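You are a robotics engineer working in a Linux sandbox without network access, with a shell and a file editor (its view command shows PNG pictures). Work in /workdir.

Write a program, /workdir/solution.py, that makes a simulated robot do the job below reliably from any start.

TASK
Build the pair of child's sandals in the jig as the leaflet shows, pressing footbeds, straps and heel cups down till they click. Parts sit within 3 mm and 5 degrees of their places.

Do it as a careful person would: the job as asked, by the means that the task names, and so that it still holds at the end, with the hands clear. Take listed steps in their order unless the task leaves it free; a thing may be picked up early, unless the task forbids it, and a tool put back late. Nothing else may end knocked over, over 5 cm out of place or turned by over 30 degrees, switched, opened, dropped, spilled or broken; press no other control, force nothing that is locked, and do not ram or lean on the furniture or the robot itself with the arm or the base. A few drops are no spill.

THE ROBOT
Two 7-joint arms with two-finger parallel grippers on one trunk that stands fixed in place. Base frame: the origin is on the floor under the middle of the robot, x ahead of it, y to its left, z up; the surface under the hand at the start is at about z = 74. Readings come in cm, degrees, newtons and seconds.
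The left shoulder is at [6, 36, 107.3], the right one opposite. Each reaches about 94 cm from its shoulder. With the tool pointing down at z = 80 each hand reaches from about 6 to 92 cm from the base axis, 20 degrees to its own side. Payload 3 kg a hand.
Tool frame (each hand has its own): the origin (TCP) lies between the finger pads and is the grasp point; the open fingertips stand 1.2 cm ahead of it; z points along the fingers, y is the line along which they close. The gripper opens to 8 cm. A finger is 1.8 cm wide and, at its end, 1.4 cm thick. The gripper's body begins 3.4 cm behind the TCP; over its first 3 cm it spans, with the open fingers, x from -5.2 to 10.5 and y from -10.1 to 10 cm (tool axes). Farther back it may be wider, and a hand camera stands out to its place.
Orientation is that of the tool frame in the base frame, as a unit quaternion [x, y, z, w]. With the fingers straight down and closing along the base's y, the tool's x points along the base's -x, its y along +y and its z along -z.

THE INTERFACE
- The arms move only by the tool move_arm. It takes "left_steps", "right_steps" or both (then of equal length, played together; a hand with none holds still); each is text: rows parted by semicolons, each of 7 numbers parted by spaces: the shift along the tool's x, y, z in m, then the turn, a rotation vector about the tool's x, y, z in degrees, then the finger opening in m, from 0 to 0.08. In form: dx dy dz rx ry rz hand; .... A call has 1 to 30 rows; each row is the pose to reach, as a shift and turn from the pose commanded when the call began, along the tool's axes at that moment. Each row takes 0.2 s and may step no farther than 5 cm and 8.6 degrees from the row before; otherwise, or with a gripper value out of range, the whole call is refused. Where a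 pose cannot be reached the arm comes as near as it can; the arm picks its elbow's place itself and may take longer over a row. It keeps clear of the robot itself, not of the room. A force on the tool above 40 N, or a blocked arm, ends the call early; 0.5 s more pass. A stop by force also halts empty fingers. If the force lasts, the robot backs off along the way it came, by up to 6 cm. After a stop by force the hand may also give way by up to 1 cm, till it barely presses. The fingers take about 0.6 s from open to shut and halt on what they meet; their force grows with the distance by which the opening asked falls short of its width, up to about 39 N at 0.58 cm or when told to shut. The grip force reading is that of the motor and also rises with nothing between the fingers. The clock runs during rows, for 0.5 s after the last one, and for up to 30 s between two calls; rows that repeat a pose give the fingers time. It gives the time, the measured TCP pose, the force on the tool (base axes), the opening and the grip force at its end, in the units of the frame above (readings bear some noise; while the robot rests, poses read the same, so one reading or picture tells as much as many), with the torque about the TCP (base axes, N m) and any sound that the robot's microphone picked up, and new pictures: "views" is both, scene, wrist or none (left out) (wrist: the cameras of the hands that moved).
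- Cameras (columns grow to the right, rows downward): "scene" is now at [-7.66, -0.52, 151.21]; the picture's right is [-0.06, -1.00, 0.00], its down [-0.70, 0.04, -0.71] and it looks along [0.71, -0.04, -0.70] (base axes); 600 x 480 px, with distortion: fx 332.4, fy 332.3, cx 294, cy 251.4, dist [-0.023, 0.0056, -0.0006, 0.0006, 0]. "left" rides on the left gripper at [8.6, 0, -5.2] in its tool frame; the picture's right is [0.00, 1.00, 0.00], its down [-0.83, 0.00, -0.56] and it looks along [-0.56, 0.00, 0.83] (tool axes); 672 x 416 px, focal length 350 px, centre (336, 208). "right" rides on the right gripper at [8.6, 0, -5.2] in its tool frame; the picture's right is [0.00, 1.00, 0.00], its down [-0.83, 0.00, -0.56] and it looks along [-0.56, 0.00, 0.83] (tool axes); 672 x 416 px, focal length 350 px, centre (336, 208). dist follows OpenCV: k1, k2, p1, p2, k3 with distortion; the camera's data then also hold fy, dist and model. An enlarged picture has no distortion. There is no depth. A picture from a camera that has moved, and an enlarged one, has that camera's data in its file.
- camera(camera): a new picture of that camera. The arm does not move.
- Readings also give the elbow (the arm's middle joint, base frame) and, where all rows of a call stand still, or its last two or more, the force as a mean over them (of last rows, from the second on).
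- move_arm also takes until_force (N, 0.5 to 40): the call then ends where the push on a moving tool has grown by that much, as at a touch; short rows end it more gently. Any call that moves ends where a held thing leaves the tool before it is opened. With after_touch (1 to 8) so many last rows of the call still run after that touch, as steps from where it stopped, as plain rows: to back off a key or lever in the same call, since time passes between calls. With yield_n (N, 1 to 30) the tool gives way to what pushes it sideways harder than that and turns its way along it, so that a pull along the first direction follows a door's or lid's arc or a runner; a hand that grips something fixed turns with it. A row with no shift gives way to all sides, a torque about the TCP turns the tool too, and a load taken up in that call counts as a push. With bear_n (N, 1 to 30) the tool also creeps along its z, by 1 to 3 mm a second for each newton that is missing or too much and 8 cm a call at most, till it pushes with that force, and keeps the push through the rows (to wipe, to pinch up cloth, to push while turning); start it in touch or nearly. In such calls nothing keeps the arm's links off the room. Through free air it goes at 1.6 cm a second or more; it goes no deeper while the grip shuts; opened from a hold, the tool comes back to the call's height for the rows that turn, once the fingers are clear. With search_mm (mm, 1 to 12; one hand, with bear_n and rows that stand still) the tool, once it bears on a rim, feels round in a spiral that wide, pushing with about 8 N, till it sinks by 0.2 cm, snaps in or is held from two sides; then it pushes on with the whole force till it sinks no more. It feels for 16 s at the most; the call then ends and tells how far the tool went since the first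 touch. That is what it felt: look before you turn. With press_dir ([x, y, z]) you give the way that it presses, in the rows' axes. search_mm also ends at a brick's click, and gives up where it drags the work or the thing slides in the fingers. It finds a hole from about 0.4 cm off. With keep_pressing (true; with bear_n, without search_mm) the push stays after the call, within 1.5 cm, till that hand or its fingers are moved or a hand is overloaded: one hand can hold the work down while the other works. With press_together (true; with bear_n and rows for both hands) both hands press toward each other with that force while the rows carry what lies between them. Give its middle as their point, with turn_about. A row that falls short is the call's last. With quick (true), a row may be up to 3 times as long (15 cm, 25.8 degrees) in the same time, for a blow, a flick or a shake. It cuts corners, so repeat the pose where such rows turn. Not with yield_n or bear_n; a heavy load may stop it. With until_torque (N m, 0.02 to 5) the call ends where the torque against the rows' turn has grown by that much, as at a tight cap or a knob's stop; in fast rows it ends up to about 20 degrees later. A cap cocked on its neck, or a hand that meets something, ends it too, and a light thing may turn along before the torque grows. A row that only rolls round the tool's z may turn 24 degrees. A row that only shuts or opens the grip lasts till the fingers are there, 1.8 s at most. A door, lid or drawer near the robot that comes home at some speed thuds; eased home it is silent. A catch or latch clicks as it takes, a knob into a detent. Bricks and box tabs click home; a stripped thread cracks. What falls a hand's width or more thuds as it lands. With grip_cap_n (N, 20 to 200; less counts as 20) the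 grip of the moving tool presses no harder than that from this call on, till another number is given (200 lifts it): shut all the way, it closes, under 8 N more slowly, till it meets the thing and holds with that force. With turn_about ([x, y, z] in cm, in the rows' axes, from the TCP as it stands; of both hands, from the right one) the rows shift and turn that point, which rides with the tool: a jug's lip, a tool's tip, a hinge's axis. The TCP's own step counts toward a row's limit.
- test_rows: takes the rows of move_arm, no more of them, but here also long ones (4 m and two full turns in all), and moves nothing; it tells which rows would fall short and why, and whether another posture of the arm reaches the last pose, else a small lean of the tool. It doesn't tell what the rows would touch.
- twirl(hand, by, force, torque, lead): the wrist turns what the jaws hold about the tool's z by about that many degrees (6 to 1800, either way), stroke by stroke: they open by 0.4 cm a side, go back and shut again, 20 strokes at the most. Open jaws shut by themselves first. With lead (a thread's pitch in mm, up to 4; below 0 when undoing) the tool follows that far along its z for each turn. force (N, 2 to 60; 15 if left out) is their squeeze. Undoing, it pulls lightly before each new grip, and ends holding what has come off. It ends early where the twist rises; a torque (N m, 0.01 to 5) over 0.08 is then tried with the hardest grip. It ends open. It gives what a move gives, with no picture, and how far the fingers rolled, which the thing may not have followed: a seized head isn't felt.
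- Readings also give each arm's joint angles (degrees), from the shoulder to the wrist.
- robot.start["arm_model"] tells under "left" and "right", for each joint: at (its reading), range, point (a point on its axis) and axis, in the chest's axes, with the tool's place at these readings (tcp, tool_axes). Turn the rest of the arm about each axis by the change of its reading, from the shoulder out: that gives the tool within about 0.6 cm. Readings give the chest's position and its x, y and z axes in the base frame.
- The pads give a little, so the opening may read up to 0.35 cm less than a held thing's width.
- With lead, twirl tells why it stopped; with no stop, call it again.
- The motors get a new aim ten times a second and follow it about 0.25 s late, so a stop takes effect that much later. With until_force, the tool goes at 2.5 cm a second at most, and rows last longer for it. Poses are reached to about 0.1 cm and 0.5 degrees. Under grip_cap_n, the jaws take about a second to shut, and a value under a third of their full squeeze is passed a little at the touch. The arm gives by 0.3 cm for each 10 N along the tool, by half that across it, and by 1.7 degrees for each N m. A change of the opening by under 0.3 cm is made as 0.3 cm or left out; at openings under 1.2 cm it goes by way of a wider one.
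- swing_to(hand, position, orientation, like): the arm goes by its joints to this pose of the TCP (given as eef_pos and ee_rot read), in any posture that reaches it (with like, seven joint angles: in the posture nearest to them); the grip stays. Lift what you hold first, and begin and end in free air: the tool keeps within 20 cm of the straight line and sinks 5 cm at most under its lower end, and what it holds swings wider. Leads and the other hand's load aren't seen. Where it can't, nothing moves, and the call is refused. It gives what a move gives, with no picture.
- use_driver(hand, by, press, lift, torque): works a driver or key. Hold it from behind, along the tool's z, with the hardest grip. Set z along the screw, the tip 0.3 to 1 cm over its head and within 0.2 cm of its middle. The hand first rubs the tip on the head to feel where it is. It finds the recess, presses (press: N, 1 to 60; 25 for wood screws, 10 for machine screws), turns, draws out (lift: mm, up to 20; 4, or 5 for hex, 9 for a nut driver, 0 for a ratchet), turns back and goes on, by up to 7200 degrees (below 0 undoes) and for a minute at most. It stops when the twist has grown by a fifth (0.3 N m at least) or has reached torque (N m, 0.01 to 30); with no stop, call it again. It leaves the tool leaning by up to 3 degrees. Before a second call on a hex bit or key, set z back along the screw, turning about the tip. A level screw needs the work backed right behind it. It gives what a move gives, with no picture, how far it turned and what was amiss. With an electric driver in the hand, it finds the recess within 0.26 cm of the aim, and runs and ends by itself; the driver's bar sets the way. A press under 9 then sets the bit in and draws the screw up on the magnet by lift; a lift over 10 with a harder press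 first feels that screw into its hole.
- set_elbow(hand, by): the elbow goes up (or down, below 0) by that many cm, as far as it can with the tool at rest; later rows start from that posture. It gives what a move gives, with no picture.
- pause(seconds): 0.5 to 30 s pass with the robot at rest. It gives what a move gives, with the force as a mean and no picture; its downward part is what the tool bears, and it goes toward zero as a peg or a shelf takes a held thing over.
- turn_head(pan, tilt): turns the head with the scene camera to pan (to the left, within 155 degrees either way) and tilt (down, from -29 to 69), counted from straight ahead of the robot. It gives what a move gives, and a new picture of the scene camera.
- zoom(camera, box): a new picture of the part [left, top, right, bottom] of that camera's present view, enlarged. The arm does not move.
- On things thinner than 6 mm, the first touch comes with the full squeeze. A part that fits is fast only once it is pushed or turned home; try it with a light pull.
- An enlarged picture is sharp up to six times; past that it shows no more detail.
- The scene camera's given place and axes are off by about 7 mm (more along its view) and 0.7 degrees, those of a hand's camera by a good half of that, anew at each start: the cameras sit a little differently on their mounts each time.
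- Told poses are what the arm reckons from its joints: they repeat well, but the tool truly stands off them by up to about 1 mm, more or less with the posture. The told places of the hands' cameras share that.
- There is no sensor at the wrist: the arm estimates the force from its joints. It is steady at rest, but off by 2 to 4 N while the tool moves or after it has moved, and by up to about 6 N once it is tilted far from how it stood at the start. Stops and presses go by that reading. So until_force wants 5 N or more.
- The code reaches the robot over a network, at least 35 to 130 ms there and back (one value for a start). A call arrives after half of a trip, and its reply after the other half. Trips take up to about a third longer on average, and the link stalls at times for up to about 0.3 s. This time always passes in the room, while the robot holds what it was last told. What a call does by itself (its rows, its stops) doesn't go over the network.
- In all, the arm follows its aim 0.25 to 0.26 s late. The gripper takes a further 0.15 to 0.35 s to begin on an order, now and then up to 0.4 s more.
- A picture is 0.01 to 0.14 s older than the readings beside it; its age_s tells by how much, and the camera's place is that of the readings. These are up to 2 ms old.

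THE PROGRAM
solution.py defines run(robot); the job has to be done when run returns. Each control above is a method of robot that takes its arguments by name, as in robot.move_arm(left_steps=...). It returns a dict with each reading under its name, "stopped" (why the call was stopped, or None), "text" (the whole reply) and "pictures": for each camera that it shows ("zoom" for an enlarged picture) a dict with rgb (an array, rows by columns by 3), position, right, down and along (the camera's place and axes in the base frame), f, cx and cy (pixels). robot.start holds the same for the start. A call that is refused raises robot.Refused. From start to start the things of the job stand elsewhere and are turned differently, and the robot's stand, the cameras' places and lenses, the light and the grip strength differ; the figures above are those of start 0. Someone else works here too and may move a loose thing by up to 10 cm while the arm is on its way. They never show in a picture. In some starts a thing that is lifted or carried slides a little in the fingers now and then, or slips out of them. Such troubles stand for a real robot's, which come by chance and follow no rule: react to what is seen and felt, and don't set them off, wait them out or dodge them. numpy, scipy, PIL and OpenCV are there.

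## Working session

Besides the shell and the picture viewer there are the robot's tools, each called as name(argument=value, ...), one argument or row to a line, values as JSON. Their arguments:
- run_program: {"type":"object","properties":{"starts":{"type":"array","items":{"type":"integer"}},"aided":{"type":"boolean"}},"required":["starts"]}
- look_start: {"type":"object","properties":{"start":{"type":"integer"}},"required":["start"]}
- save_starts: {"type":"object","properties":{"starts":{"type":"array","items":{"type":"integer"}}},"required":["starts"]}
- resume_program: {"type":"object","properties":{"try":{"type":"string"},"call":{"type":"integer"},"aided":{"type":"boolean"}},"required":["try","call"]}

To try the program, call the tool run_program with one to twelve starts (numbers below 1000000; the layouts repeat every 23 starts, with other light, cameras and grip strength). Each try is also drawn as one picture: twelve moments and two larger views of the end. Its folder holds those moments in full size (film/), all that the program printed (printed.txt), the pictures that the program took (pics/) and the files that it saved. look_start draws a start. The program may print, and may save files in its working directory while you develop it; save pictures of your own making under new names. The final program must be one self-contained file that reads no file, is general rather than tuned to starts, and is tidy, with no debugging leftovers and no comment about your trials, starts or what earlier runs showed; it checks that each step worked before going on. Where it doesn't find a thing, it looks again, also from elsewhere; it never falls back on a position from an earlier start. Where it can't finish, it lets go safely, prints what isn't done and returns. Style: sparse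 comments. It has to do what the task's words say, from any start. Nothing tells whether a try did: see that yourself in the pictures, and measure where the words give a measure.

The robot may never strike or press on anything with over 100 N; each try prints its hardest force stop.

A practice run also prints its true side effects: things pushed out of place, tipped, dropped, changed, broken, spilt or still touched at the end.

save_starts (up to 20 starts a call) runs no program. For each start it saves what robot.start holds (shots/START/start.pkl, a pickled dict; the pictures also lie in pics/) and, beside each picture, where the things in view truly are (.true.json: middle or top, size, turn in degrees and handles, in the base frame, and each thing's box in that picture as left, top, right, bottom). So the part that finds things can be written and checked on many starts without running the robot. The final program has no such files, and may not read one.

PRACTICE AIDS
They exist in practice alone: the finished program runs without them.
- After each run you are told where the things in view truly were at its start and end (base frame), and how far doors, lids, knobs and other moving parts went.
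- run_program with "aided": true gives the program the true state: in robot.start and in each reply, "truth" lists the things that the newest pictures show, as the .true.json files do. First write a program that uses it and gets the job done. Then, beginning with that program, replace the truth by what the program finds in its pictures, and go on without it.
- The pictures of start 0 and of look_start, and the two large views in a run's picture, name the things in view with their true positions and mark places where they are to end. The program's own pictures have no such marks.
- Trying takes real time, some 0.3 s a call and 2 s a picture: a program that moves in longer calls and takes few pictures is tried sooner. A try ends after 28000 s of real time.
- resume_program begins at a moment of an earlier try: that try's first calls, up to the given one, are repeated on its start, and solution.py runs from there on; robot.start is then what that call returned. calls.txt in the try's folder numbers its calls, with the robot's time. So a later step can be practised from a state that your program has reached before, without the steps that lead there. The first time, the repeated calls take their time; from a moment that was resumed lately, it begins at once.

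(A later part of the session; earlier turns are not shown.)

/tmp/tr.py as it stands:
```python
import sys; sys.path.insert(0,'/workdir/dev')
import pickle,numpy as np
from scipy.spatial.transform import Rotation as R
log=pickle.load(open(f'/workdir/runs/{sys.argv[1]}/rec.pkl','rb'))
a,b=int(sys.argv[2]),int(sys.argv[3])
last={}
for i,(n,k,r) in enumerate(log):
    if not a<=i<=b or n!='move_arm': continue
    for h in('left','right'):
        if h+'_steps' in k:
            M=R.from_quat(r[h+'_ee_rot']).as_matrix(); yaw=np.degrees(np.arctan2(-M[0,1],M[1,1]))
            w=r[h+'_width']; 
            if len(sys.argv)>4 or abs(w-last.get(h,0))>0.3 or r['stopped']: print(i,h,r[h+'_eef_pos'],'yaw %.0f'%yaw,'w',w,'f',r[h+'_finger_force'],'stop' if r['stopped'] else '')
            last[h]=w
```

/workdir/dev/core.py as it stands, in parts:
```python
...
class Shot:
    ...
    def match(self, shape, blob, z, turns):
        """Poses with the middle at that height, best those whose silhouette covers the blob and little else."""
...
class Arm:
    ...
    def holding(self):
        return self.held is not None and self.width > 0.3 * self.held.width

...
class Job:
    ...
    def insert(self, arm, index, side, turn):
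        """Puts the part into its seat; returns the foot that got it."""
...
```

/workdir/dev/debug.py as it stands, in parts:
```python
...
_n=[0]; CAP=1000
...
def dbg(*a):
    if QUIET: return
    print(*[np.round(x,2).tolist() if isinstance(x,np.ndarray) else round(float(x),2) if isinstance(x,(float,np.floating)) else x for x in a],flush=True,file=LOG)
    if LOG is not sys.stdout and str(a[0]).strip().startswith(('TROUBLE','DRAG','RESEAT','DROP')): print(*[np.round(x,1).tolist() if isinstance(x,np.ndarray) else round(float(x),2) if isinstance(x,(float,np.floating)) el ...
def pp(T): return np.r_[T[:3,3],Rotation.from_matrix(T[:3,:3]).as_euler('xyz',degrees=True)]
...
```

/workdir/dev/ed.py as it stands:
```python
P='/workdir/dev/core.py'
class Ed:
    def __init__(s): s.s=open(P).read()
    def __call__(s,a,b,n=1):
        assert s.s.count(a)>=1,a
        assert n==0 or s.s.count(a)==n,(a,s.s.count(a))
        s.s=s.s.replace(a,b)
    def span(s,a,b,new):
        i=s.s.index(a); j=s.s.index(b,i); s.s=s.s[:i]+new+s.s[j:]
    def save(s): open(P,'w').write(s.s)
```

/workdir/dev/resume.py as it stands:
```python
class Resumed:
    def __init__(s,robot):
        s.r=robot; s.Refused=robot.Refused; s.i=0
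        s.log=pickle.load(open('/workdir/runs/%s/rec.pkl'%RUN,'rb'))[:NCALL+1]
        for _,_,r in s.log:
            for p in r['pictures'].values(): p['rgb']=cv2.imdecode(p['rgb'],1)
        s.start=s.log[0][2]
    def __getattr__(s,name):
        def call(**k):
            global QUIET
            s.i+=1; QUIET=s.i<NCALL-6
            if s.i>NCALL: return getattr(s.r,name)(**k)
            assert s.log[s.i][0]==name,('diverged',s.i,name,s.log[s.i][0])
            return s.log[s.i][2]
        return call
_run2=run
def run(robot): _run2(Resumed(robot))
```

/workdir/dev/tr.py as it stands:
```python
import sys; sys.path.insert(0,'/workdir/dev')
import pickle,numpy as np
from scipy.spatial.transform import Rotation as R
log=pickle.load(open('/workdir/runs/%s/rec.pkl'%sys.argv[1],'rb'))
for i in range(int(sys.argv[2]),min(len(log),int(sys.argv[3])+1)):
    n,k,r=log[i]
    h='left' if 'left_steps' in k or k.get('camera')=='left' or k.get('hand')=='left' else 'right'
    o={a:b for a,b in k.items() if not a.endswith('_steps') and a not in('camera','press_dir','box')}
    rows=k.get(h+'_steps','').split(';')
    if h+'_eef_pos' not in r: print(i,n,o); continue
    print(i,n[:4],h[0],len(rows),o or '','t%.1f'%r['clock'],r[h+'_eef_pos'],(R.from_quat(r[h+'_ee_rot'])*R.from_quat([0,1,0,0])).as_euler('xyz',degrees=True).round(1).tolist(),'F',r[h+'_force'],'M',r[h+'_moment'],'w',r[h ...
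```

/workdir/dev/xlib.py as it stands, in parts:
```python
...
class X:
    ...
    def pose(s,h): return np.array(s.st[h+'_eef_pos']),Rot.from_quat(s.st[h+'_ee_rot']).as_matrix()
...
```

run_program(
  starts=[28,29,30,31,32,33,35,36,37,38],
)

```text
start 28: the program ran to its end; ended at 664 s after 386 calls; force stops 0; side effects: none; picture: runs/025_start28/film.png
truly, at the start (base frame, cm): white left-foot outsole middle [69.7, 24.9, 74.8], turned -91.0 degrees; blue heel pad middle [56.3, 27.6, 74.8], turned -104.0 degrees; white right-foot outsole middle [66.4, 14.7, 74.8], turned -102.0 degrees; blue heel pad middle [61.5, 32.0, 74.8], turned -60.0 degrees; yellow left-foot footbed middle [68.1, -21.3, 74.6], turned -85.0 degrees; pink toe strap middle [82.6, 21.5, 75.9], turned -97.0 degrees; teal instep strap middle [81.6, -19.7, 76.4], turned -91.0 degrees; purple heel cup middle [66.7, -44.5, 75.7], turned -111.0 degrees; yellow right-foot footbed middle [67.8, -33.7, 74.6], turned -92.0 degrees; pink toe strap middle [83.0, 11.9, 75.9], turned -75.0 degrees; teal instep strap middle [80.5, -36.2, 76.4], turned -113.0 degrees; purple heel cup middle [87.3, -37.4, 75.7], turned -56.0 degrees
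truly, at the end (base frame, cm): white left-foot outsole middle [73.8, 0.2, 75.6], turned -90.0 degrees; blue heel pad middle [68.6, 0.2, 76.2], turned -117.0 degrees; white right-foot outsole middle [73.9, -10.3, 75.6], turned -89.0 degrees; blue heel pad middle [68.7, -10.3, 76.2], turned -59.0 degrees; yellow left-foot footbed middle [73.8, 0.2, 76.4], turned -90.0 degrees; pink toe strap middle [77.4, 0.2, 78.1], turned -90.0 degrees; teal instep strap middle [73.2, 0.2, 78.6], turned -90.0 degrees; purple heel cup middle [67.7, 0.1, 77.9], turned -90.0 degrees; yellow right-foot footbed middle [73.9, -10.3, 76.4], turned -90.0 degrees; pink toe strap middle [77.5, -10.2, 78.1], turned -90.0 degrees; teal instep strap middle [73.3, -10.2, 78.6], turned -90.0 degrees; purple heel cup middle [67.8, -10.3, 77.9], turned -90.0 degrees
TROUBLE the left footbed does not lie as it seemed to 135
Setback: the left footbed does not lie as it seemed to
cpu 22 calls 386

start 29: the program ran to its end; ended at 667 s after 412 calls; force stops 0; side effects: none; picture: runs/025_start29/film.png
truly, at the start (base frame, cm): white left-foot outsole middle [64.6, 25.6, 74.8], turned -82.0 degrees; blue heel pad middle [77.4, 35.8, 74.8], turned -86.0 degrees; white right-foot outsole middle [64.9, 14.7, 74.8], turned -70.0 degrees; blue heel pad middle [82.7, 33.3, 74.8], turned -114.0 degrees; yellow left-foot footbed middle [65.2, -18.1, 74.6], turned -74.0 degrees; pink toe strap middle [88.2, 18.8, 75.9], turned -112.0 degrees; teal instep strap middle [83.0, -22.5, 76.4], turned -99.0 degrees; purple heel cup middle [59.7, -41.3, 75.7], turned -77.0 degrees; yellow right-foot footbed middle [69.4, -31.7, 74.6], turned -89.0 degrees; pink toe strap middle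 [78.3, 21.7, 75.9], turned -85.0 degrees; teal instep strap middle [82.0, -30.2, 76.4], turned -76.0 degrees; purple heel cup middle [83.2, -38.4, 75.7], turned -122.0 degrees; sandal leaflet middle [103.3, -4.2, 87.3], turned -86.0 degrees; door lever middle [33.4, 63.9, 102.1], turned to -0.0 degrees (shut 0.0, open 40.0)
truly, at the end (base frame, cm): white left-foot outsole middle [73.5, 3.0, 75.6], turned -87.0 degrees; blue heel pad middle [68.3, 2.7, 76.2], turned -116.0 degrees; white right-foot outsole middle [74.0, -7.4, 75.6], turned -87.0 degrees; blue heel pad middle [68.8, -7.7, 76.2], turned -138.0 degrees; yellow left-foot footbed middle [73.5, 3.0, 76.4], turned -87.0 degrees; pink toe strap middle [77.1, 3.1, 78.1], turned -87.0 degrees; teal instep strap middle [72.9, 2.9, 78.6], turned -87.0 degrees; purple heel cup middle [67.4, 2.7, 77.9], turned -87.0 degrees; yellow right-foot footbed middle [74.0, -7.4, 76.4], turned -87.0 degrees; pink toe strap middle [77.6, -7.2, 78.1], turned -87.0 degrees; teal instep strap middle [73.4, -7.4, 78.6], turned -87.0 degrees; purple heel cup middle [67.9, -7.7, 77.9], turned -87.0 degrees; door lever middle [33.4, 63.9, 102.1], turned to -0.0 degrees (shut 0.0, open 40.0)
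truly, parts that move: door lever turns from 0 (shut) to 40 (open) degrees: -0 at the start, -0 to -0 on the way, -0 at the end
TROUBLE the toe strap has to change hands 203
Setback: the toe strap has to change hands
cpu 20 calls 412

start 30: the program ran to its end; ended at 720 s after 426 calls; force stops 0; side effects: none; picture: runs/025_start30/film.png
truly, at the start (base frame, cm): white left-foot outsole middle [68.4, 18.7, 74.8], turned -101.0 degrees; blue heel pad middle [62.6, 28.6, 74.8], turned -118.0 degrees; white right-foot outsole middle [71.3, 9.2, 74.8], turned -95.0 degrees; blue heel pad middle [84.6, 25.7, 74.8], turned -81.0 degrees; yellow left-foot footbed middle [70.5, -27.0, 74.6], turned -85.0 degrees; pink toe strap middle [85.5, 19.3, 75.9], turned -93.0 degrees; teal instep strap middle [81.8, -28.4, 76.4], turned -94.0 degrees; purple heel cup middle [80.0, -50.1, 75.7], turned -58.0 degrees; yellow right-foot footbed middle [67.9, -36.7, 74.6], turned -96.0 degrees; pink toe strap middle [83.8, 12.0, 75.9], turned -101.0 degrees; teal instep strap middle [86.3, -38.8, 76.4], turned -69.0 degrees; purple heel cup middle [71.3, -48.5, 75.7], turned -106.0 degrees; door lever middle [43.0, 60.3, 102.1], turned to -0.0 degrees (shut 0.0, open 40.0)
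truly, at the end (base frame, cm): white left-foot outsole middle [75.3, -5.0, 75.6], turned -94.0 degrees; blue heel pad middle [70.1, -4.6, 76.2], turned -149.0 degrees; white right-foot outsole middle [74.7, -15.5, 75.6], turned -94.0 degrees; blue heel pad middle [69.5, -15.1, 76.2], turned -73.0 degrees; yellow left-foot footbed middle [75.3, -5.0, 76.4], turned -95.0 degrees; pink toe strap middle [78.9, -5.3, 78.1], turned -95.0 degrees; teal instep strap middle [74.7, -5.0, 78.6], turned -95.0 degrees; purple heel cup middle [69.3, -4.5, 77.9], turned -95.0 degrees; yellow right-foot footbed middle [74.7, -15.5, 76.4], turned -94.0 degrees; pink toe strap middle [78.2, -15.6, 78.1], turned -94.0 degrees; teal instep strap middle [74.1, -15.4, 78.6], turned -94.0 degrees; purple heel cup middle [68.6, -15.0, 77.9], turned -94.0 degrees; door lever middle [43.0, 60.3, 102.1], turned to -0.0 degrees (shut 0.0, open 40.0)
truly, parts that move: door lever turns from 0 (shut) to 40 (open) degrees: -0 at the start, -0 to -0 on the way, -0 at the end
TROUBLE the toe strap does not lie as it seemed to 240
Setback: the toe strap does not lie as it seemed to
cpu 30 calls 426

start 31: the program ran to its end; ended at 808 s after 437 calls; force stops 0; side effects: none; picture: runs/025_start31/film.png
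truly, at the start (base frame, cm): white left-foot outsole middle [64.3, 25.2, 74.8], turned -81.0 degrees; blue heel pad middle [68.6, 35.6, 74.8], turned -102.0 degrees; white right-foot outsole middle [68.4, 11.4, 74.8], turned -87.0 degrees; blue heel pad middle [62.8, 32.4, 74.8], turned -84.0 degrees; yellow left-foot footbed middle [66.1, -21.0, 74.6], turned -78.0 degrees; pink toe strap middle [77.3, 22.0, 75.9], turned -76.0 degrees; teal instep strap middle [81.0, -17.0, 76.4], turned -73.0 degrees; purple heel cup middle [69.3, -43.4, 75.7], turned -92.0 degrees; yellow right-foot footbed middle [70.6, -32.6, 74.6], turned -79.0 degrees; pink toe strap middle [82.9, 15.0, 75.9], turned -84.0 degrees; teal instep strap middle [92.2, -29.1, 76.4], turned -120.0 degrees; purple heel cup middle [79.9, -41.8, 75.7], turned -98.0 degrees; door lever middle [35.9, 62.6, 102.1], turned to -0.0 degrees (shut 0.0, open 40.0)
truly, at the end (base frame, cm): white left-foot outsole middle [75.3, 1.3, 75.6], turned -87.0 degrees; blue heel pad middle [70.5, -9.4, 76.2], turned -116.0 degrees; white right-foot outsole middle [75.7, -9.2, 75.6], turned -87.0 degrees; blue heel pad middle [70.1, 1.0, 76.2], turned -113.0 degrees; yellow left-foot footbed middle [75.3, 1.3, 76.4], turned -88.0 degrees; pink toe strap middle [78.9, 1.4, 78.1], turned -88.0 degrees; teal instep strap middle [74.7, 1.2, 78.6], turned -88.0 degrees; purple heel cup middle [69.2, 1.0, 77.9], turned -88.0 degrees; yellow right-foot footbed middle [75.7, -9.2, 76.4], turned -87.0 degrees; pink toe strap middle [79.3, -8.9, 78.1], turned -87.0 degrees; teal instep strap middle [75.1, -9.1, 78.6], turned -87.0 degrees; purple heel cup middle [69.6, -9.4, 77.9], turned -87.0 degrees; door lever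 middle [35.9, 62.6, 102.1], turned to -0.0 degrees (shut 0.0, open 40.0)
truly, parts that move: door lever turns from 0 (shut) to 40 (open) degrees: -0 at the start, -0 to -0 on the way, -0 at the end
TROUBLE the heel pad does not lie as it seemed to 94
Setback: the heel pad does not lie as it seemed to
cpu 35 calls 437

start 32: the program ran to its end; ended at 686 s after 391 calls; force stops 0; side effects: none; picture: runs/025_start32/film.png
truly, at the start (base frame, cm): white left-foot outsole middle [67.4, 15.3, 74.8], turned -91.0 degrees; blue heel pad middle [67.2, 24.9, 74.8], turned -121.0 degrees; white right-foot outsole middle [69.8, 4.2, 74.8], turned -110.0 degrees; blue heel pad middle [75.9, 24.0, 74.8], turned -73.0 degrees; yellow left-foot footbed middle [66.1, -27.4, 74.6], turned -93.0 degrees; pink toe strap middle [80.7, 16.8, 75.9], turned -68.0 degrees; teal instep strap middle [80.7, -27.0, 76.4], turned -94.0 degrees; purple heel cup middle [62.7, -52.9, 75.7], turned -102.0 degrees; yellow right-foot footbed middle [61.3, -39.6, 74.6], turned -85.0 degrees; pink toe strap middle [83.6, 3.8, 75.9], turned -70.0 degrees; teal instep strap middle [75.9, -39.3, 76.4], turned -110.0 degrees; purple heel cup middle [68.9, -52.4, 75.7], turned -131.0 degrees; door lever middle [42.5, 58.0, 102.1], turned to -0.0 degrees (shut 0.0, open 40.0)
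truly, at the end (base frame, cm): white left-foot outsole middle [75.6, -6.9, 75.6], turned -94.0 degrees; blue heel pad middle [70.4, -6.6, 76.2], turned -145.0 degrees; white right-foot outsole middle [74.9, -17.4, 75.6], turned -93.0 degrees; blue heel pad middle [69.7, -17.1, 76.2], turned -52.0 degrees; yellow left-foot footbed middle [75.6, -6.9, 76.4], turned -94.0 degrees; pink toe strap middle [79.2, -7.2, 78.1], turned -94.0 degrees; teal instep strap middle [75.0, -6.9, 78.6], turned -94.0 degrees; purple heel cup middle [69.5, -6.5, 77.9], turned -94.0 degrees; yellow right-foot footbed middle [74.9, -17.4, 76.4], turned -93.0 degrees; pink toe strap middle [78.5, -17.5, 78.1], turned -93.0 degrees; teal instep strap middle [74.3, -17.3, 78.6], turned -93.0 degrees; purple heel cup middle [68.8, -17.0, 77.9], turned -93.0 degrees; door lever middle [42.5, 58.0, 102.1], turned to -0.0 degrees (shut 0.0, open 40.0)
truly, parts that move: door lever turns from 0 (shut) to 40 (open) degrees: -0 at the start, -0 to -0 on the way, -0 at the end
cpu 29 calls 391

start 33: the program ran to its end; ended at 647 s after 397 calls; force stops 0; side effects: none; picture: runs/025_start33/film.png
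truly, at the start (base frame, cm): white left-foot outsole middle [64.6, 26.2, 74.8], turned -72.0 degrees; blue heel pad middle [77.2, 25.8, 74.8], turned -118.0 degrees; white right-foot outsole middle [67.7, 13.2, 74.8], turned -95.0 degrees; blue heel pad middle [78.5, 34.2, 74.8], turned -48.0 degrees; yellow left-foot footbed middle [68.8, -16.6, 74.6], turned -101.0 degrees; pink toe strap middle [84.0, 29.2, 75.9], turned -89.0 degrees; teal instep strap middle [84.4, -15.4, 76.4], turned -103.0 degrees; purple heel cup middle [63.6, -40.4, 75.7], turned -119.0 degrees; yellow right-foot footbed middle [65.4, -27.9, 74.6], turned -80.0 degrees; pink toe strap middle [81.3, 15.3, 75.9], turned -111.0 degrees; teal instep strap middle [79.3, -29.1, 76.4], turned -113.0 degrees; purple heel cup middle [77.4, -42.3, 75.7], turned -55.0 degrees; door lever middle [34.0, 64.4, 102.1], turned to -0.0 degrees (shut 0.0, open 40.0); sandal leaflet middle [99.4, 0.5, 87.3], turned -77.0 degrees
truly, at the end (base frame, cm): white left-foot outsole middle [75.3, 4.3, 75.6], turned -86.0 degrees; blue heel pad middle [70.2, 3.9, 76.2], turned -144.0 degrees; white right-foot outsole middle [76.1, -6.1, 75.6], turned -85.0 degrees; blue heel pad middle [70.9, -6.5, 76.2], turned -58.0 degrees; yellow left-foot footbed middle [75.3, 4.3, 76.4], turned -86.0 degrees; pink toe strap middle [78.9, 4.5, 78.1], turned -86.0 degrees; teal instep strap middle [74.7, 4.2, 78.6], turned -86.0 degrees; purple heel cup middle [69.3, 3.8, 77.9], turned -86.0 degrees; yellow right-foot footbed middle [76.1, -6.1, 76.4], turned -85.0 degrees; pink toe strap middle [79.7, -5.7, 78.1], turned -85.0 degrees; teal instep strap middle [75.5, -6.1, 78.6], turned -85.0 degrees; purple heel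 cup middle [70.0, -6.6, 77.9], turned -85.0 degrees; door lever middle [34.0, 64.4, 102.1], turned to -0.0 degrees (shut 0.0, open 40.0)
truly, parts that move: door lever turns from 0 (shut) to 40 (open) degrees: -0 at the start, -0 to -0 on the way, -0 at the end
TROUBLE the fingers met something beside the right outsole 71
Setback: the fingers met something beside the right outsole
cpu 20 calls 397

start 35: the program ran to its end; ended at 649 s after 395 calls; force stops 0; side effects: none; picture: runs/025_start35/film.png
truly, at the start (base frame, cm): white left-foot outsole middle [68.7, 27.0, 74.8], turned -77.0 degrees; blue heel pad middle [78.0, 41.8, 74.8], turned -98.0 degrees; white right-foot outsole middle [66.1, 17.3, 74.8], turned -84.0 degrees; blue heel pad middle [83.7, 38.7, 74.8], turned -111.0 degrees; yellow left-foot footbed middle [67.4, -17.1, 74.6], turned -86.0 degrees; pink toe strap middle [80.7, 27.9, 75.9], turned -90.0 degrees; teal instep strap middle [83.2, -18.3, 76.4], turned -66.0 degrees; purple heel cup middle [74.0, -38.6, 75.7], turned -84.0 degrees; yellow right-foot footbed middle [66.8, -26.5, 74.6], turned -81.0 degrees; pink toe strap middle [78.3, 16.4, 75.9], turned -83.0 degrees; teal instep strap middle [89.8, -29.3, 76.4], turned -50.0 degrees; purple heel cup middle [82.1, -36.6, 75.7], turned -55.0 degrees; door lever middle [33.5, 65.7, 102.1], turned to -0.0 degrees (shut 0.0, open 40.0)
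truly, at the end (base frame, cm): white left-foot outsole middle [74.8, 5.5, 75.6], turned -85.0 degrees; blue heel pad middle [69.6, 5.0, 76.2], turned -133.0 degrees; white right-foot outsole middle [75.5, -4.9, 75.6], turned -86.0 degrees; blue heel pad middle [70.3, -5.2, 76.2], turned -141.0 degrees; yellow left-foot footbed middle [74.8, 5.5, 76.4], turned -85.0 degrees; pink toe strap middle [78.4, 5.8, 78.1], turned -85.0 degrees; teal instep strap middle [74.2, 5.4, 78.6], turned -85.0 degrees; purple heel cup middle [68.7, 5.0, 77.9], turned -85.0 degrees; yellow right-foot footbed middle [75.5, -4.9, 76.4], turned -86.0 degrees; pink toe strap middle [79.1, -4.6, 78.1], turned -86.0 degrees; teal instep strap middle [74.9, -4.9, 78.6], turned -86.0 degrees; purple heel cup middle [69.4, -5.3, 77.9], turned -86.0 degrees; door lever middle [33.5, 65.7, 102.1], turned to -0.0 degrees (shut 0.0, open 40.0)
truly, parts that move: door lever turns from 0 (shut) to 40 (open) degrees: -0 at the start, -0 to -0 on the way, -0 at the end
cpu 20 calls 395

start 36: the program ran to its end; ended at 645 s after 392 calls; force stops 0; side effects: none; picture: runs/025_start36/film.png
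truly, at the start (base frame, cm): white left-foot outsole middle [63.2, 21.3, 74.8], turned -96.0 degrees; blue heel pad middle [58.5, 28.8, 74.8], turned -56.0 degrees; white right-foot outsole middle [69.6, 11.6, 74.8], turned -96.0 degrees; blue heel pad middle [76.5, 18.5, 74.8], turned -55.0 degrees; yellow left-foot footbed middle [69.5, -25.5, 74.6], turned -95.0 degrees; pink toe strap middle [82.5, 16.5, 75.9], turned -91.0 degrees; teal instep strap middle [83.5, -28.0, 76.4], turned -102.0 degrees; purple heel cup middle [62.4, -49.4, 75.7], turned -112.0 degrees; yellow right-foot footbed middle [63.2, -35.8, 74.6], turned -92.0 degrees; pink toe strap middle [81.5, 8.6, 75.9], turned -94.0 degrees; teal instep strap middle [88.2, -34.9, 76.4], turned -105.0 degrees; purple heel cup middle [73.3, -48.2, 75.7], turned -90.0 degrees
truly, at the end (base frame, cm): white left-foot outsole middle [73.7, -3.5, 75.6], turned -92.0 degrees; blue heel pad middle [68.0, -13.7, 76.2], turned -43.0 degrees; white right-foot outsole middle [73.2, -14.0, 75.6], turned -92.0 degrees; blue heel pad middle [68.5, -3.3, 76.2], turned -80.0 degrees; yellow left-foot footbed middle [73.7, -3.5, 76.4], turned -93.0 degrees; pink toe strap middle [77.3, -3.7, 78.1], turned -92.0 degrees; teal instep strap middle [73.1, -3.5, 78.6], turned -93.0 degrees; purple heel cup middle [67.6, -3.2, 77.9], turned -93.0 degrees; yellow right-foot footbed middle [73.2, -14.0, 76.4], turned -92.0 degrees; pink toe strap middle [76.8, -14.1, 78.1], turned -92.0 degrees; teal instep strap middle [72.6, -13.9, 78.6], turned -92.0 degrees; purple heel cup middle [67.1, -13.7, 77.9], turned -92.0 degrees; door lever middle [39.7, 61.0, 102.1], turned to -0.0 degrees (shut 0.0, open 40.0)
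truly, parts that move: door lever turns from 0 (shut) to 40 (open) degrees: -0 at the start, -0 to -0 on the way, -0 at the end
cpu 19 calls 392

start 37: the program ran to its end; ended at 628 s after 389 calls; force stops 0; side effects: none; picture: runs/025_start37/film.png
truly, at the start (base frame, cm): white left-foot outsole middle [66.7, 20.9, 74.8], turned -97.0 degrees; blue heel pad middle [82.0, 25.7, 74.8], turned -93.0 degrees; white right-foot outsole middle [70.2, 9.5, 74.8], turned -75.0 degrees; blue heel pad middle [67.3, 28.1, 74.8], turned -93.0 degrees; yellow left-foot footbed middle [69.6, -23.8, 74.6], turned -74.0 degrees; pink toe strap middle [83.4, 16.2, 75.9], turned -102.0 degrees; teal instep strap middle [84.4, -30.1, 76.4], turned -93.0 degrees; purple heel cup middle [66.6, -47.6, 75.7], turned -99.0 degrees; yellow right-foot footbed middle [63.2, -35.3, 74.6], turned -82.0 degrees; pink toe strap middle [83.6, 6.2, 75.9], turned -75.0 degrees; teal instep strap middle [82.6, -38.9, 76.4], turned -70.0 degrees; purple heel cup middle [83.4, -49.9, 75.7], turned -78.0 degrees; door lever middle [40.0, 60.6, 102.1], turned to -0.0 degrees (shut 0.0, open 40.0)
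truly, at the end (base frame, cm): white left-foot outsole middle [74.6, -3.6, 75.6], turned -92.0 degrees; blue heel pad middle [69.1, -13.8, 76.2], turned -65.0 degrees; white right-foot outsole middle [74.3, -14.0, 75.6], turned -92.0 degrees; blue heel pad middle [69.4, -3.4, 76.2], turned -111.0 degrees; yellow left-foot footbed middle [74.6, -3.6, 76.4], turned -93.0 degrees; pink toe strap middle [78.1, -3.8, 78.1], turned -93.0 degrees; teal instep strap middle [74.0, -3.6, 78.6], turned -93.0 degrees; purple heel cup middle [68.5, -3.3, 77.9], turned -93.0 degrees; yellow right-foot footbed middle [74.3, -14.0, 76.4], turned -92.0 degrees; pink toe strap middle [77.9, -14.1, 78.1], turned -92.0 degrees; teal instep strap middle [73.7, -14.0, 78.6], turned -92.0 degrees; purple heel cup middle [68.2, -13.8, 77.9], turned -92.0 degrees; door lever middle [40.0, 60.6, 102.1], turned to -0.0 degrees (shut 0.0, open 40.0)
truly, parts that move: door lever turns from 0 (shut) to 40 (open) degrees: -0 at the start, -0 to -0 on the way, -0 at the end
cpu 20 calls 389

start 38: the program ran to its end; ended at 729 s after 413 calls; force stops 0; side effects: none; picture: runs/025_start38/film.png
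truly, at the start (base frame, cm): white left-foot outsole middle [71.3, 18.8, 74.8], turned -90.0 degrees; blue heel pad middle [69.5, 28.0, 74.8], turned -106.0 degrees; white right-foot outsole middle [67.5, 8.7, 74.8], turned -81.0 degrees; blue heel pad middle [79.4, 29.4, 74.8], turned -116.0 degrees; yellow left-foot footbed middle [69.5, -26.8, 74.6], turned -103.0 degrees; pink toe strap middle [90.3, 19.5, 75.9], turned -75.0 degrees; teal instep strap middle [84.8, -26.5, 76.4], turned -106.0 degrees; purple heel cup middle [65.5, -48.5, 75.7], turned -100.0 degrees; yellow right-foot footbed middle [67.4, -37.8, 74.6], turned -102.0 degrees; pink toe strap middle [83.4, 6.0, 75.9], turned -121.0 degrees; teal instep strap middle [82.5, -41.2, 76.4], turned -114.0 degrees; purple heel cup middle [73.4, -52.5, 75.7], turned -120.0 degrees; door lever middle [45.0, 60.3, 102.1], turned to -0.0 degrees (shut 0.0, open 40.0)
truly, at the end (base frame, cm): white left-foot outsole middle [76.5, -5.5, 75.6], turned -95.0 degrees; blue heel pad middle [71.4, -5.1, 76.2], turned -116.0 degrees; white right-foot outsole middle [75.6, -15.9, 75.6], turned -95.0 degrees; blue heel pad middle [70.5, -15.4, 76.2], turned -102.0 degrees; yellow left-foot footbed middle [76.5, -5.5, 76.4], turned -95.0 degrees; pink toe strap middle [80.1, -5.8, 78.1], turned -95.0 degrees; teal instep strap middle [75.9, -5.5, 78.6], turned -95.0 degrees; purple heel cup middle [70.5, -5.0, 77.9], turned -95.0 degrees; yellow right-foot footbed middle [75.6, -15.9, 76.4], turned -95.0 degrees; pink toe strap middle [79.2, -16.2, 78.1], turned -95.0 degrees; teal instep strap middle [75.0, -15.8, 78.6], turned -95.0 degrees; purple heel cup middle [69.6, -15.3, 77.9], turned -95.0 degrees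; door lever middle [45.0, 60.3, 102.1], turned to -0.0 degrees (shut 0.0, open 40.0)
truly, parts that move: door lever turns from 0 (shut) to 40 (open) degrees: -0 at the start, -0 to -0 on the way, -0 at the end
TROUBLE the toe strap does not lie as it seemed to 218
Setback: the toe strap does not lie as it seemed to
cpu 28 calls 413
```

```bash
cd /workdir; grep -n -B6 -A8 "TROUBLE" runs/025_start33/log.txt | cut -c1-220; cat > dev/margins.py <<'EOF'
import sys,glob,re,ast,collections,numpy as np
D=collections.defaultdict(list)
for f in sorted(sum([glob.glob('/workdir/runs/%s/log.txt'%a) for a in sys.argv[1:]],[])):
    run=f.split('/')[-2].replace('_start','/'); part=''
    for l in open(f):
        s=l.strip()
        m=re.match(r'PLAN (?:left |right )?([a-z ]+) ',s)
        if m: part=m.group(1)
        m=re.match(r'(pick|sits|base|side|gripped|grip 1|grip 2|sandal)\b.*?(\[[-0-9., e]+\]) ([0-9.]+)',s)
        if m: D[m.group(1),part if m.group(1) not in('sits','sandal') else ''].append((float(m.group(3)),run))
        for w in 'SEARCHED','again','SLID','PRESS','SWAP','shifted','RIGHTING','DRAG','RESEAT':
            if s.startswith(w): D[w,part].append((0,run))
for k,v in sorted(D.items()):
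    v.sort()
    print(k,len(v),'med %.2f'%np.median([a for a,_ in v]),*['%.2f@%s'%x for x in v[:3]])
EOF
python3 dev/margins.py '024*' '025*'
```

```text
25-  in [0.04, -0.02, 0.02, 0.1, -0.18, 0.19] [0.0, -0.6, 0.1]
26-  base jig [-0.02, -0.01, 0.02, 0.03, 0.04, -0.13] 0.95
27-sits left outsole 1 [-0.0, -0.04, 0.03, -0.03, 0.03, -0.27] 0.95
28-PLAN right outsole -1 6.1 True right [-3.53, 1.49, -5.0, -0.0] 6.94 62
29-pick right outsole right [67.81, 13.29, 74.1, -0.03, -0.16, -5.39] 1.0
30-     [71] stopped in row 7 (right hand): force
31:TROUBLE the fingers met something beside the right outsole 71
32-EXAMINED right outsole [67.46, 13.19, 74.55] 3 right outsole [67.75, 13.22, 73.98, -0.04, -0.35, -5.7] 1.0 81
33-sits left outsole 1 [0.11, 0.0, 0.04, 1.03, -0.1, 0.07] 1.0
34-AUDIT [] [(0, -1), (1, 1)]
35-PLAN right outsole -1 6.22 True right [-3.5, 1.42, 0.0, 180.0] 6.94 90
36-pick right outsole right [67.78, 13.3, 74.09, 0.02, -0.07, -5.39] 0.95
37-  gripped [-0.09, -0.02, 0.02, 0.0, -0.15, -0.14] 0.94 4.28 -0.03
38-  grip 1 [0.04, -0.01, 0.02, -0.01, -0.36, 0.1] 0.72 12.73 4.08 0.02 102
39-  base jig [0.01, 0.03, 0.0, 0.01, 0.0, 0.26] 0.96
('PRESS', 'footbed') 4 med 0.00 0.00@024/27 0.00@025/32 0.00@025/33
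('PRESS', 'toe strap') 1 med 0.00 0.00@025/35
('SLID', 'footbed') 1 med 0.00 0.00@025/30
('SLID', 'instep strap') 1 med 0.00 0.00@024/24
('SWAP', 'heel cup') 1 med 0.00 0.00@025/30
('SWAP', 'toe strap') 1 med 0.00 0.00@025/29
('again', 'heel cup') 4 med 0.00 0.00@024/26 0.00@025/35 0.00@025/35
('again', 'heel pad') 1 med 0.00 0.00@024/27
('again', 'instep strap') 8 med 0.00 0.00@024/24 0.00@024/27 0.00@024/34
('again', 'toe strap') 2 med 0.00 0.00@024/24 0.00@024/34
('base', 'footbed') 32 med 0.97 0.92@025/29 0.94@024/27 0.94@025/30
('base', 'heel cup') 98 med 0.90 0.84@024/25 0.85@024/27 0.85@025/30
('base', 'heel pad') 96 med 0.98 0.84@024/24 0.84@024/34 0.85@025/35
('base', 'instep strap') 96 med 0.99 0.93@025/31 0.95@024/26 0.96@025/30
('base', 'outsole') 64 med 0.96 0.80@025/33 0.81@025/31 0.84@025/31
('base', 'toe strap') 98 med 1.00 0.84@024/27 0.89@025/29 0.89@025/30
('grip 1', 'footbed') 64 med 0.94 0.25@025/37 0.29@025/30 0.29@025/30
('grip 1', 'heel cup') 66 med 0.99 0.34@025/36 0.91@024/26 0.93@024/24
('grip 1', 'heel pad') 64 med 0.99 0.00@025/35 0.89@025/37 0.92@024/27
('grip 1', 'instep strap') 66 med 0.91 0.50@025/31 0.51@025/31 0.51@025/32
('grip 1', 'outsole') 64 med 0.88 0.68@025/31 0.71@025/35 0.72@025/33
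('grip 1', 'toe strap') 75 med 0.96 0.57@025/29 0.61@024/23 0.74@025/35
('grip 2', 'footbed') 1 med 0.48 0.48@025/30
('grip 2', 'heel cup') 1 med 0.98 0.98@025/36
('grip 2', 'heel pad') 1 med 0.93 0.93@025/35
('grip 2', 'instep strap') 64 med 0.98 0.58@024/24 0.68@025/31 0.91@024/25
('grip 2', 'outsole') 1 med 0.79 0.79@025/31
('grip 2', 'toe strap') 66 med 0.95 0.77@025/37 0.83@025/37 0.86@025/31
('gripped', 'footbed') 32 med 0.96 0.92@024/25 0.93@024/25 0.93@024/26
('gripped', 'heel cup') 33 med 0.99 0.89@024/26 0.89@025/29 0.95@025/38
('gripped', 'heel pad') 32 med 0.99 0.85@025/32 0.86@025/38 0.94@025/30
('gripped', 'instep strap') 34 med 0.99 0.81@024/34 0.88@024/25 0.89@025/31
('gripped', 'outsole') 32 med 0.94 0.90@025/30 0.91@024/24 0.92@024/26
('gripped', 'toe strap') 41 med 0.99 0.79@025/33 0.83@025/38 0.87@025/31
('pick', 'footbed') 34 med 0.96 0.02@025/28 0.09@024/24 0.94@024/25
('pick', 'heel cup') 33 med 0.99 0.96@024/24 0.98@024/23 0.98@024/34
('pick', 'heel pad') 33 med 1.00 0.00@025/31 0.96@025/36 0.98@024/26
('pick', 'instep strap') 34 med 0.94 0.88@024/27 0.89@025/38 0.90@025/29
('pick', 'outsole') 34 med 0.95 0.04@024/25 0.92@025/30 0.92@025/38
('pick', 'toe strap') 43 med 0.92 0.00@025/30 0.00@025/38 0.89@024/24
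('sandal', '') 41 med 0.88 0.75@025/32 0.77@024/27 0.79@024/25
('shifted', 'footbed') 4 med 0.00 0.00@024/23 0.00@025/30 0.00@025/35
('side', 'footbed') 1 med 0.56 0.56@025/30
('side', 'heel cup') 1 med 0.92 0.92@025/36
('side', 'heel pad') 1 med 0.95 0.95@025/35
('side', 'instep strap') 64 med 0.93 0.80@024/25 0.81@024/25 0.85@025/28
('side', 'outsole') 1 med 0.95 0.95@025/31
('side', 'toe strap') 66 med 0.93 0.81@025/31 0.82@025/31 0.85@025/29
('sits', '') 347 med 0.89 0.39@025/28 0.47@025/33 0.51@025/32
```

```bash
cd /workdir && python3 dev/tr.py 025_start33 66 73 | cut -c1-230; echo; grep -A22 "PLAN.*footbed" runs/025_start30/log.txt | cut -c1-170 | head -48; echo; grep -B6 -A8 "grip 1.* 0.25 " runs/025_start37/log.txt | cut -c1-170; grep -B4 -A6 "grip 1.*\] 0.0 " runs/025_start35/log.txt | cut -c1-170
```

```text
66 move r 6  t112.1 [64.34, 13.5, 85.59] [0.1, 5.5, 174.0] F [-2.3, 0.5, 0.4] M [-0.09, -0.44, -0.29] w 8.0 0.1  
67 camera {}
68 move r 4  t113.8 [64.5, 13.57, 78.54] [-0.0, 4.9, 174.5] F [-0.8, -0.2, 1.1] M [-0.07, -0.2, -0.1] w 6.9 0.0  
69 camera {}
70 move r 2  t114.8 [64.48, 13.56, 78.05] [-0.0, 4.9, 174.5] F [-0.9, 0.0, 0.6] M [-0.1, -0.31, -0.08] w 6.9 0.0  
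71 move r 8 {'until_force': 7} t116.8 [64.49, 13.53, 75.97] [0.1, 4.9, 174.5] F [-1.8, 0.9, 0.8] M [-0.2, -0.3, -0.03] w 6.9 0.1  stopped in row 7 (right hand): the force on the tool changed
72 move r 9  t119.2 [64.4, 13.56, 87.04] [-0.0, 4.9, 174.5] F [-0.6, 0.9, 1.2] M [-0.22, -0.22, -0.16] w 6.9 0.1  
73 move r 18  t123.3 [59.99, -39.07, 96.02] [-0.3, 0.3, 159.9] F [-1.9, -0.5, -0.3] M [-0.02, -0.3, -0.07] w 6.9 0.0  

PLAN left footbed 1 0.76 True right [-1.5, 1.45, 0.0, 180.0] 7.23 129
pick left footbed right [70.47, -27.09, 74.06, 0.03, 0.01, 5.08] 0.96
  gripped [-0.02, 0.03, -0.05, -0.01, 0.03, -0.05] 0.96 5.17 -0.02
  grip 1 [-0.02, 0.04, -0.02, 0.0, 0.2, 0.22] 0.29 12.1 5.15 -0.0 143
  shifted [-0.47, 0.03, 0.02, -0.12, 1.33, 0.48] 0.92
  base left outsole [-0.03, 0.02, 0.04, 0.02, 0.02, 0.15] 0.94
  grip 1 [0.0, -0.03, 0.0, -0.0, 0.09, -0.04] 0.93 40.4 5.87 -0.0 146
     [149] stopped in row 15 (right hand): force
  in [0.05, 0.11, 0.19, 0.07, -0.14, 0.07] [-0.1, -1.4, 1.2]
     [151] stopped in row 12 (right hand): force
  pressed 18 [0.04, 0.04, 0.16] [-0.1, -1.2, 2.6]
     [152] heard: snap | stopped in row 15 (right hand): force
  pressed 27 [0.14, 0.02, 0.04] [0.0, -0.7, 3.4]
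  centred [-0.02, -0.03, 0.04, -0.04, -0.03, -0.28] [2.0, 0.1, 5.1]
sits left footbed 1 [-0.0, -0.02, 0.04, 0.05, -0.04, -0.32] 0.9
PLAN right footbed -1 0.73 True right [-1.5, 1.45, 0.0, 180.0] 7.23 156
pick right footbed right [67.87, -36.67, 74.1, 0.02, 0.02, -6.26] 0.96
  gripped [-0.04, -0.03, -0.05, -0.0, 0.04, -0.17] 0.95 5.17 -0.02
  grip 1 [0.01, 0.01, -0.02, 0.03, -0.04, -0.01] 0.94 39.6 5.17 -0.0 168
  base right outsole [-0.03, -0.01, 0.04, 0.04, 0.01, 0.1] 0.99
  grip 1 [-0.01, -0.02, -0.0, -0.01, 0.35, -0.1] 0.29 13.0 5.85 0.0 171
  sidelong [np.float64(0.5234375), np.float64(0.3819791666666667), np.float64(0.04)] 34
  side [-0.09, 0.25, 0.09, 0.01, -0.07, -0.04] 0.56
  grip 2 [-0.03, 0.01, 0.12, -0.14, 1.95, -1.01] 0.48 42.9 5.85 0.01 174
SLID right footbed [-0.75, -0.02, 0.16, 0.11, 2.43, 0.15] 0.48 0.8 174
     [178] stopped in row 14 (right hand): force
  in [0.03, -0.03, 0.08, -0.3, 0.03, 0.2] [1.2, -1.3, 2.8]
     [180] stopped in row 11 (right hand): force
  pressed 18 [0.09, 0.02, 0.07] [0.7, -2.6, 3.9]
     [181] heard: snap | stopped in row 14 (right hand): force
  pressed 27 [0.05, -0.0, -0.08] [-0.1, -0.3, 5.6]
  centred [0.04, -0.02, -0.07, 0.06, -0.08, -0.25] [2.6, 0.0, 4.9]
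sits right footbed -1 [-0.04, 0.01, 0.06, 0.0, -0.05, -0.1] 0.91
PLAN toe strap 1 14.02 True left [-0.13, 2.57, 25.0, 180.0] 5.82 185
pick toe strap left [85.45, 19.24, 73.97, -0.01, 0.03, -2.76] 0.9
  gripped [0.03, 0.03, 0.01, 0.03, 0.03, 0.08] 0.98 4.07 -0.02
  grip 1 [0.03, 0.02, 0.04, -0.03, -0.64, 0.29] 0.97 11.44 5.17 0.01 199
  base left footbed [0.06, 0.07, -0.05, -0.0, -0.01, -0.06] 1.0

  in [0.02, -0.02, -0.02, -0.11, 0.07, -0.11] [1.0, -1.2, 4.0]
  base right outsole [-0.01, -0.02, 0.03, -0.01, 0.01, -0.02] 0.98
sits heel pad -1 [0.01, 0.02, -0.02, 0.24, -0.55, -0.69] 0.78
PLAN left footbed 1 3.7 True right [-4.5, 1.45, 0.0, 180.0] 6.87 128
pick left footbed right [69.53, -23.87, 74.01, -0.01, 0.04, 15.63] 0.98
  gripped [-0.09, 0.02, -0.01, -0.01, -0.01, 0.08] 0.98 4.74 -0.02
  grip 1 [-0.02, 0.03, -0.05, 0.0, -0.19, -1.38] 0.25 5.52 4.66 -0.0 142
  shifted [-0.36, 0.02, 0.01, -0.07, 2.84, 0.27] 0.98
  base left outsole [-0.02, -0.0, -0.01, -0.0, 0.02, 0.21] 0.98
  grip 1 [-0.06, 0.04, -0.04, 0.07, 0.22, 0.89] 0.98 23.39 5.44 0.01 146
     [149] stopped in row 16 (right hand): force
  in [-0.02, 0.03, 0.12, 0.01, 0.16, -0.36] [-1.4, 0.8, 1.6]
     [151] stopped in row 11 (right hand): force
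  pressed 18 [0.07, 0.01, 0.12] [-2.3, 1.2, 2.0]
     [152] stopped in row 14 (right hand): force
sits heel pad 1 [0.0, 0.03, 0.01, -0.26, -0.07, -0.11] 0.86
PLAN heel pad -1 0.81 True left [0.03, 1.89, 5.0, -0.0] 3.4 107
pick heel pad left [83.71, 38.8, 74.04, -0.04, -0.08, 1.35] 1.0
  gripped [-0.02, 0.03, -0.06, -0.03, -0.13, -0.26] 1.0 1.84 0.03
  grip 1 [0.0, 0.0, -0.0, 0.0, 0.0, -0.0] 0.0 0.0 1.84 0.0 119
  base right outsole [0.12, 0.03, 0.01, 0.01, -0.03, 0.08] 0.92
  sidelong [np.float64(0.93125), np.float64(0.11375)] 36
  side [-0.02, -0.01, 0.05, -0.1, -0.05, -0.05] 0.95
  grip 2 [-0.05, -0.01, 0.2, -0.32, 1.57, -0.36] 0.93 5.22 1.84 -0.02 123
  grip 1 [-0.0, 0.0, 0.0, -0.01, -0.0, -0.1] 0.98 4.19 1.84 -0.01 126
  base right outsole [0.0, -0.01, -0.01, 0.01, 0.01, -0.07] 0.85
```

```bash
cd /workdir && cat > /tmp/e5.py <<'EOF'
import sys,re; sys.path.insert(0,'/workdir/dev')
from ed import Ed
e=Ed()
e('''        except job.troubles as trouble:
            print("Stopped:", trouble)
''','''        except Exception as error:
            if not isinstance(error, job.troubles): traceback.print_exc(file=sys.stdout)  #DBG
            print("Stopped:", error)
''')
e.save()
EOF
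python3 /tmp/e5.py
cat > dev/inject.py <<'EOF'
import random
_play=Arm.play; _state={}
def _dropping(self,poses,**options):
    if not _state: _state.update(rng=random.Random(str(self.robot.start['right_eef_pos'])+str(self.robot.start['pictures']['left']['rgb'].sum())),left=3,kinds=set())
    rng=_state['rng']
    if self.holding() and self.opening==0 and not options and len(poses)>7 and _state['left'] and self.held.shape.colour not in _state['kinds'] and rng.random()<0.22:
        _state['left']-=1; _state['kinds'].add(self.held.shape.colour); k=rng.randrange(2,len(poses))
        stop=_play(self,poses[:k])
        if stop: return stop
        dbg('DROP',self.held.shape.name,(self.pose@self.held.pose)[:3,3],_n[0])
        self.opening=min(8,self.held.width+1); _play(self,[poses[k-1]]*3); self.opening=0; _play(self,[self.aim]*4)
        return 'test drop'
    return _play(self,poses,**options)
Arm.play=_dropping
EOF
sed -i "s/startswith(('TROUBLE','DRAG','RESEAT','DROP'))/startswith(('DRAG','RESEAT','DROP'))/" dev/debug.py
python3 dev/build.py dev/inject.py
```

```text
(no output)
```

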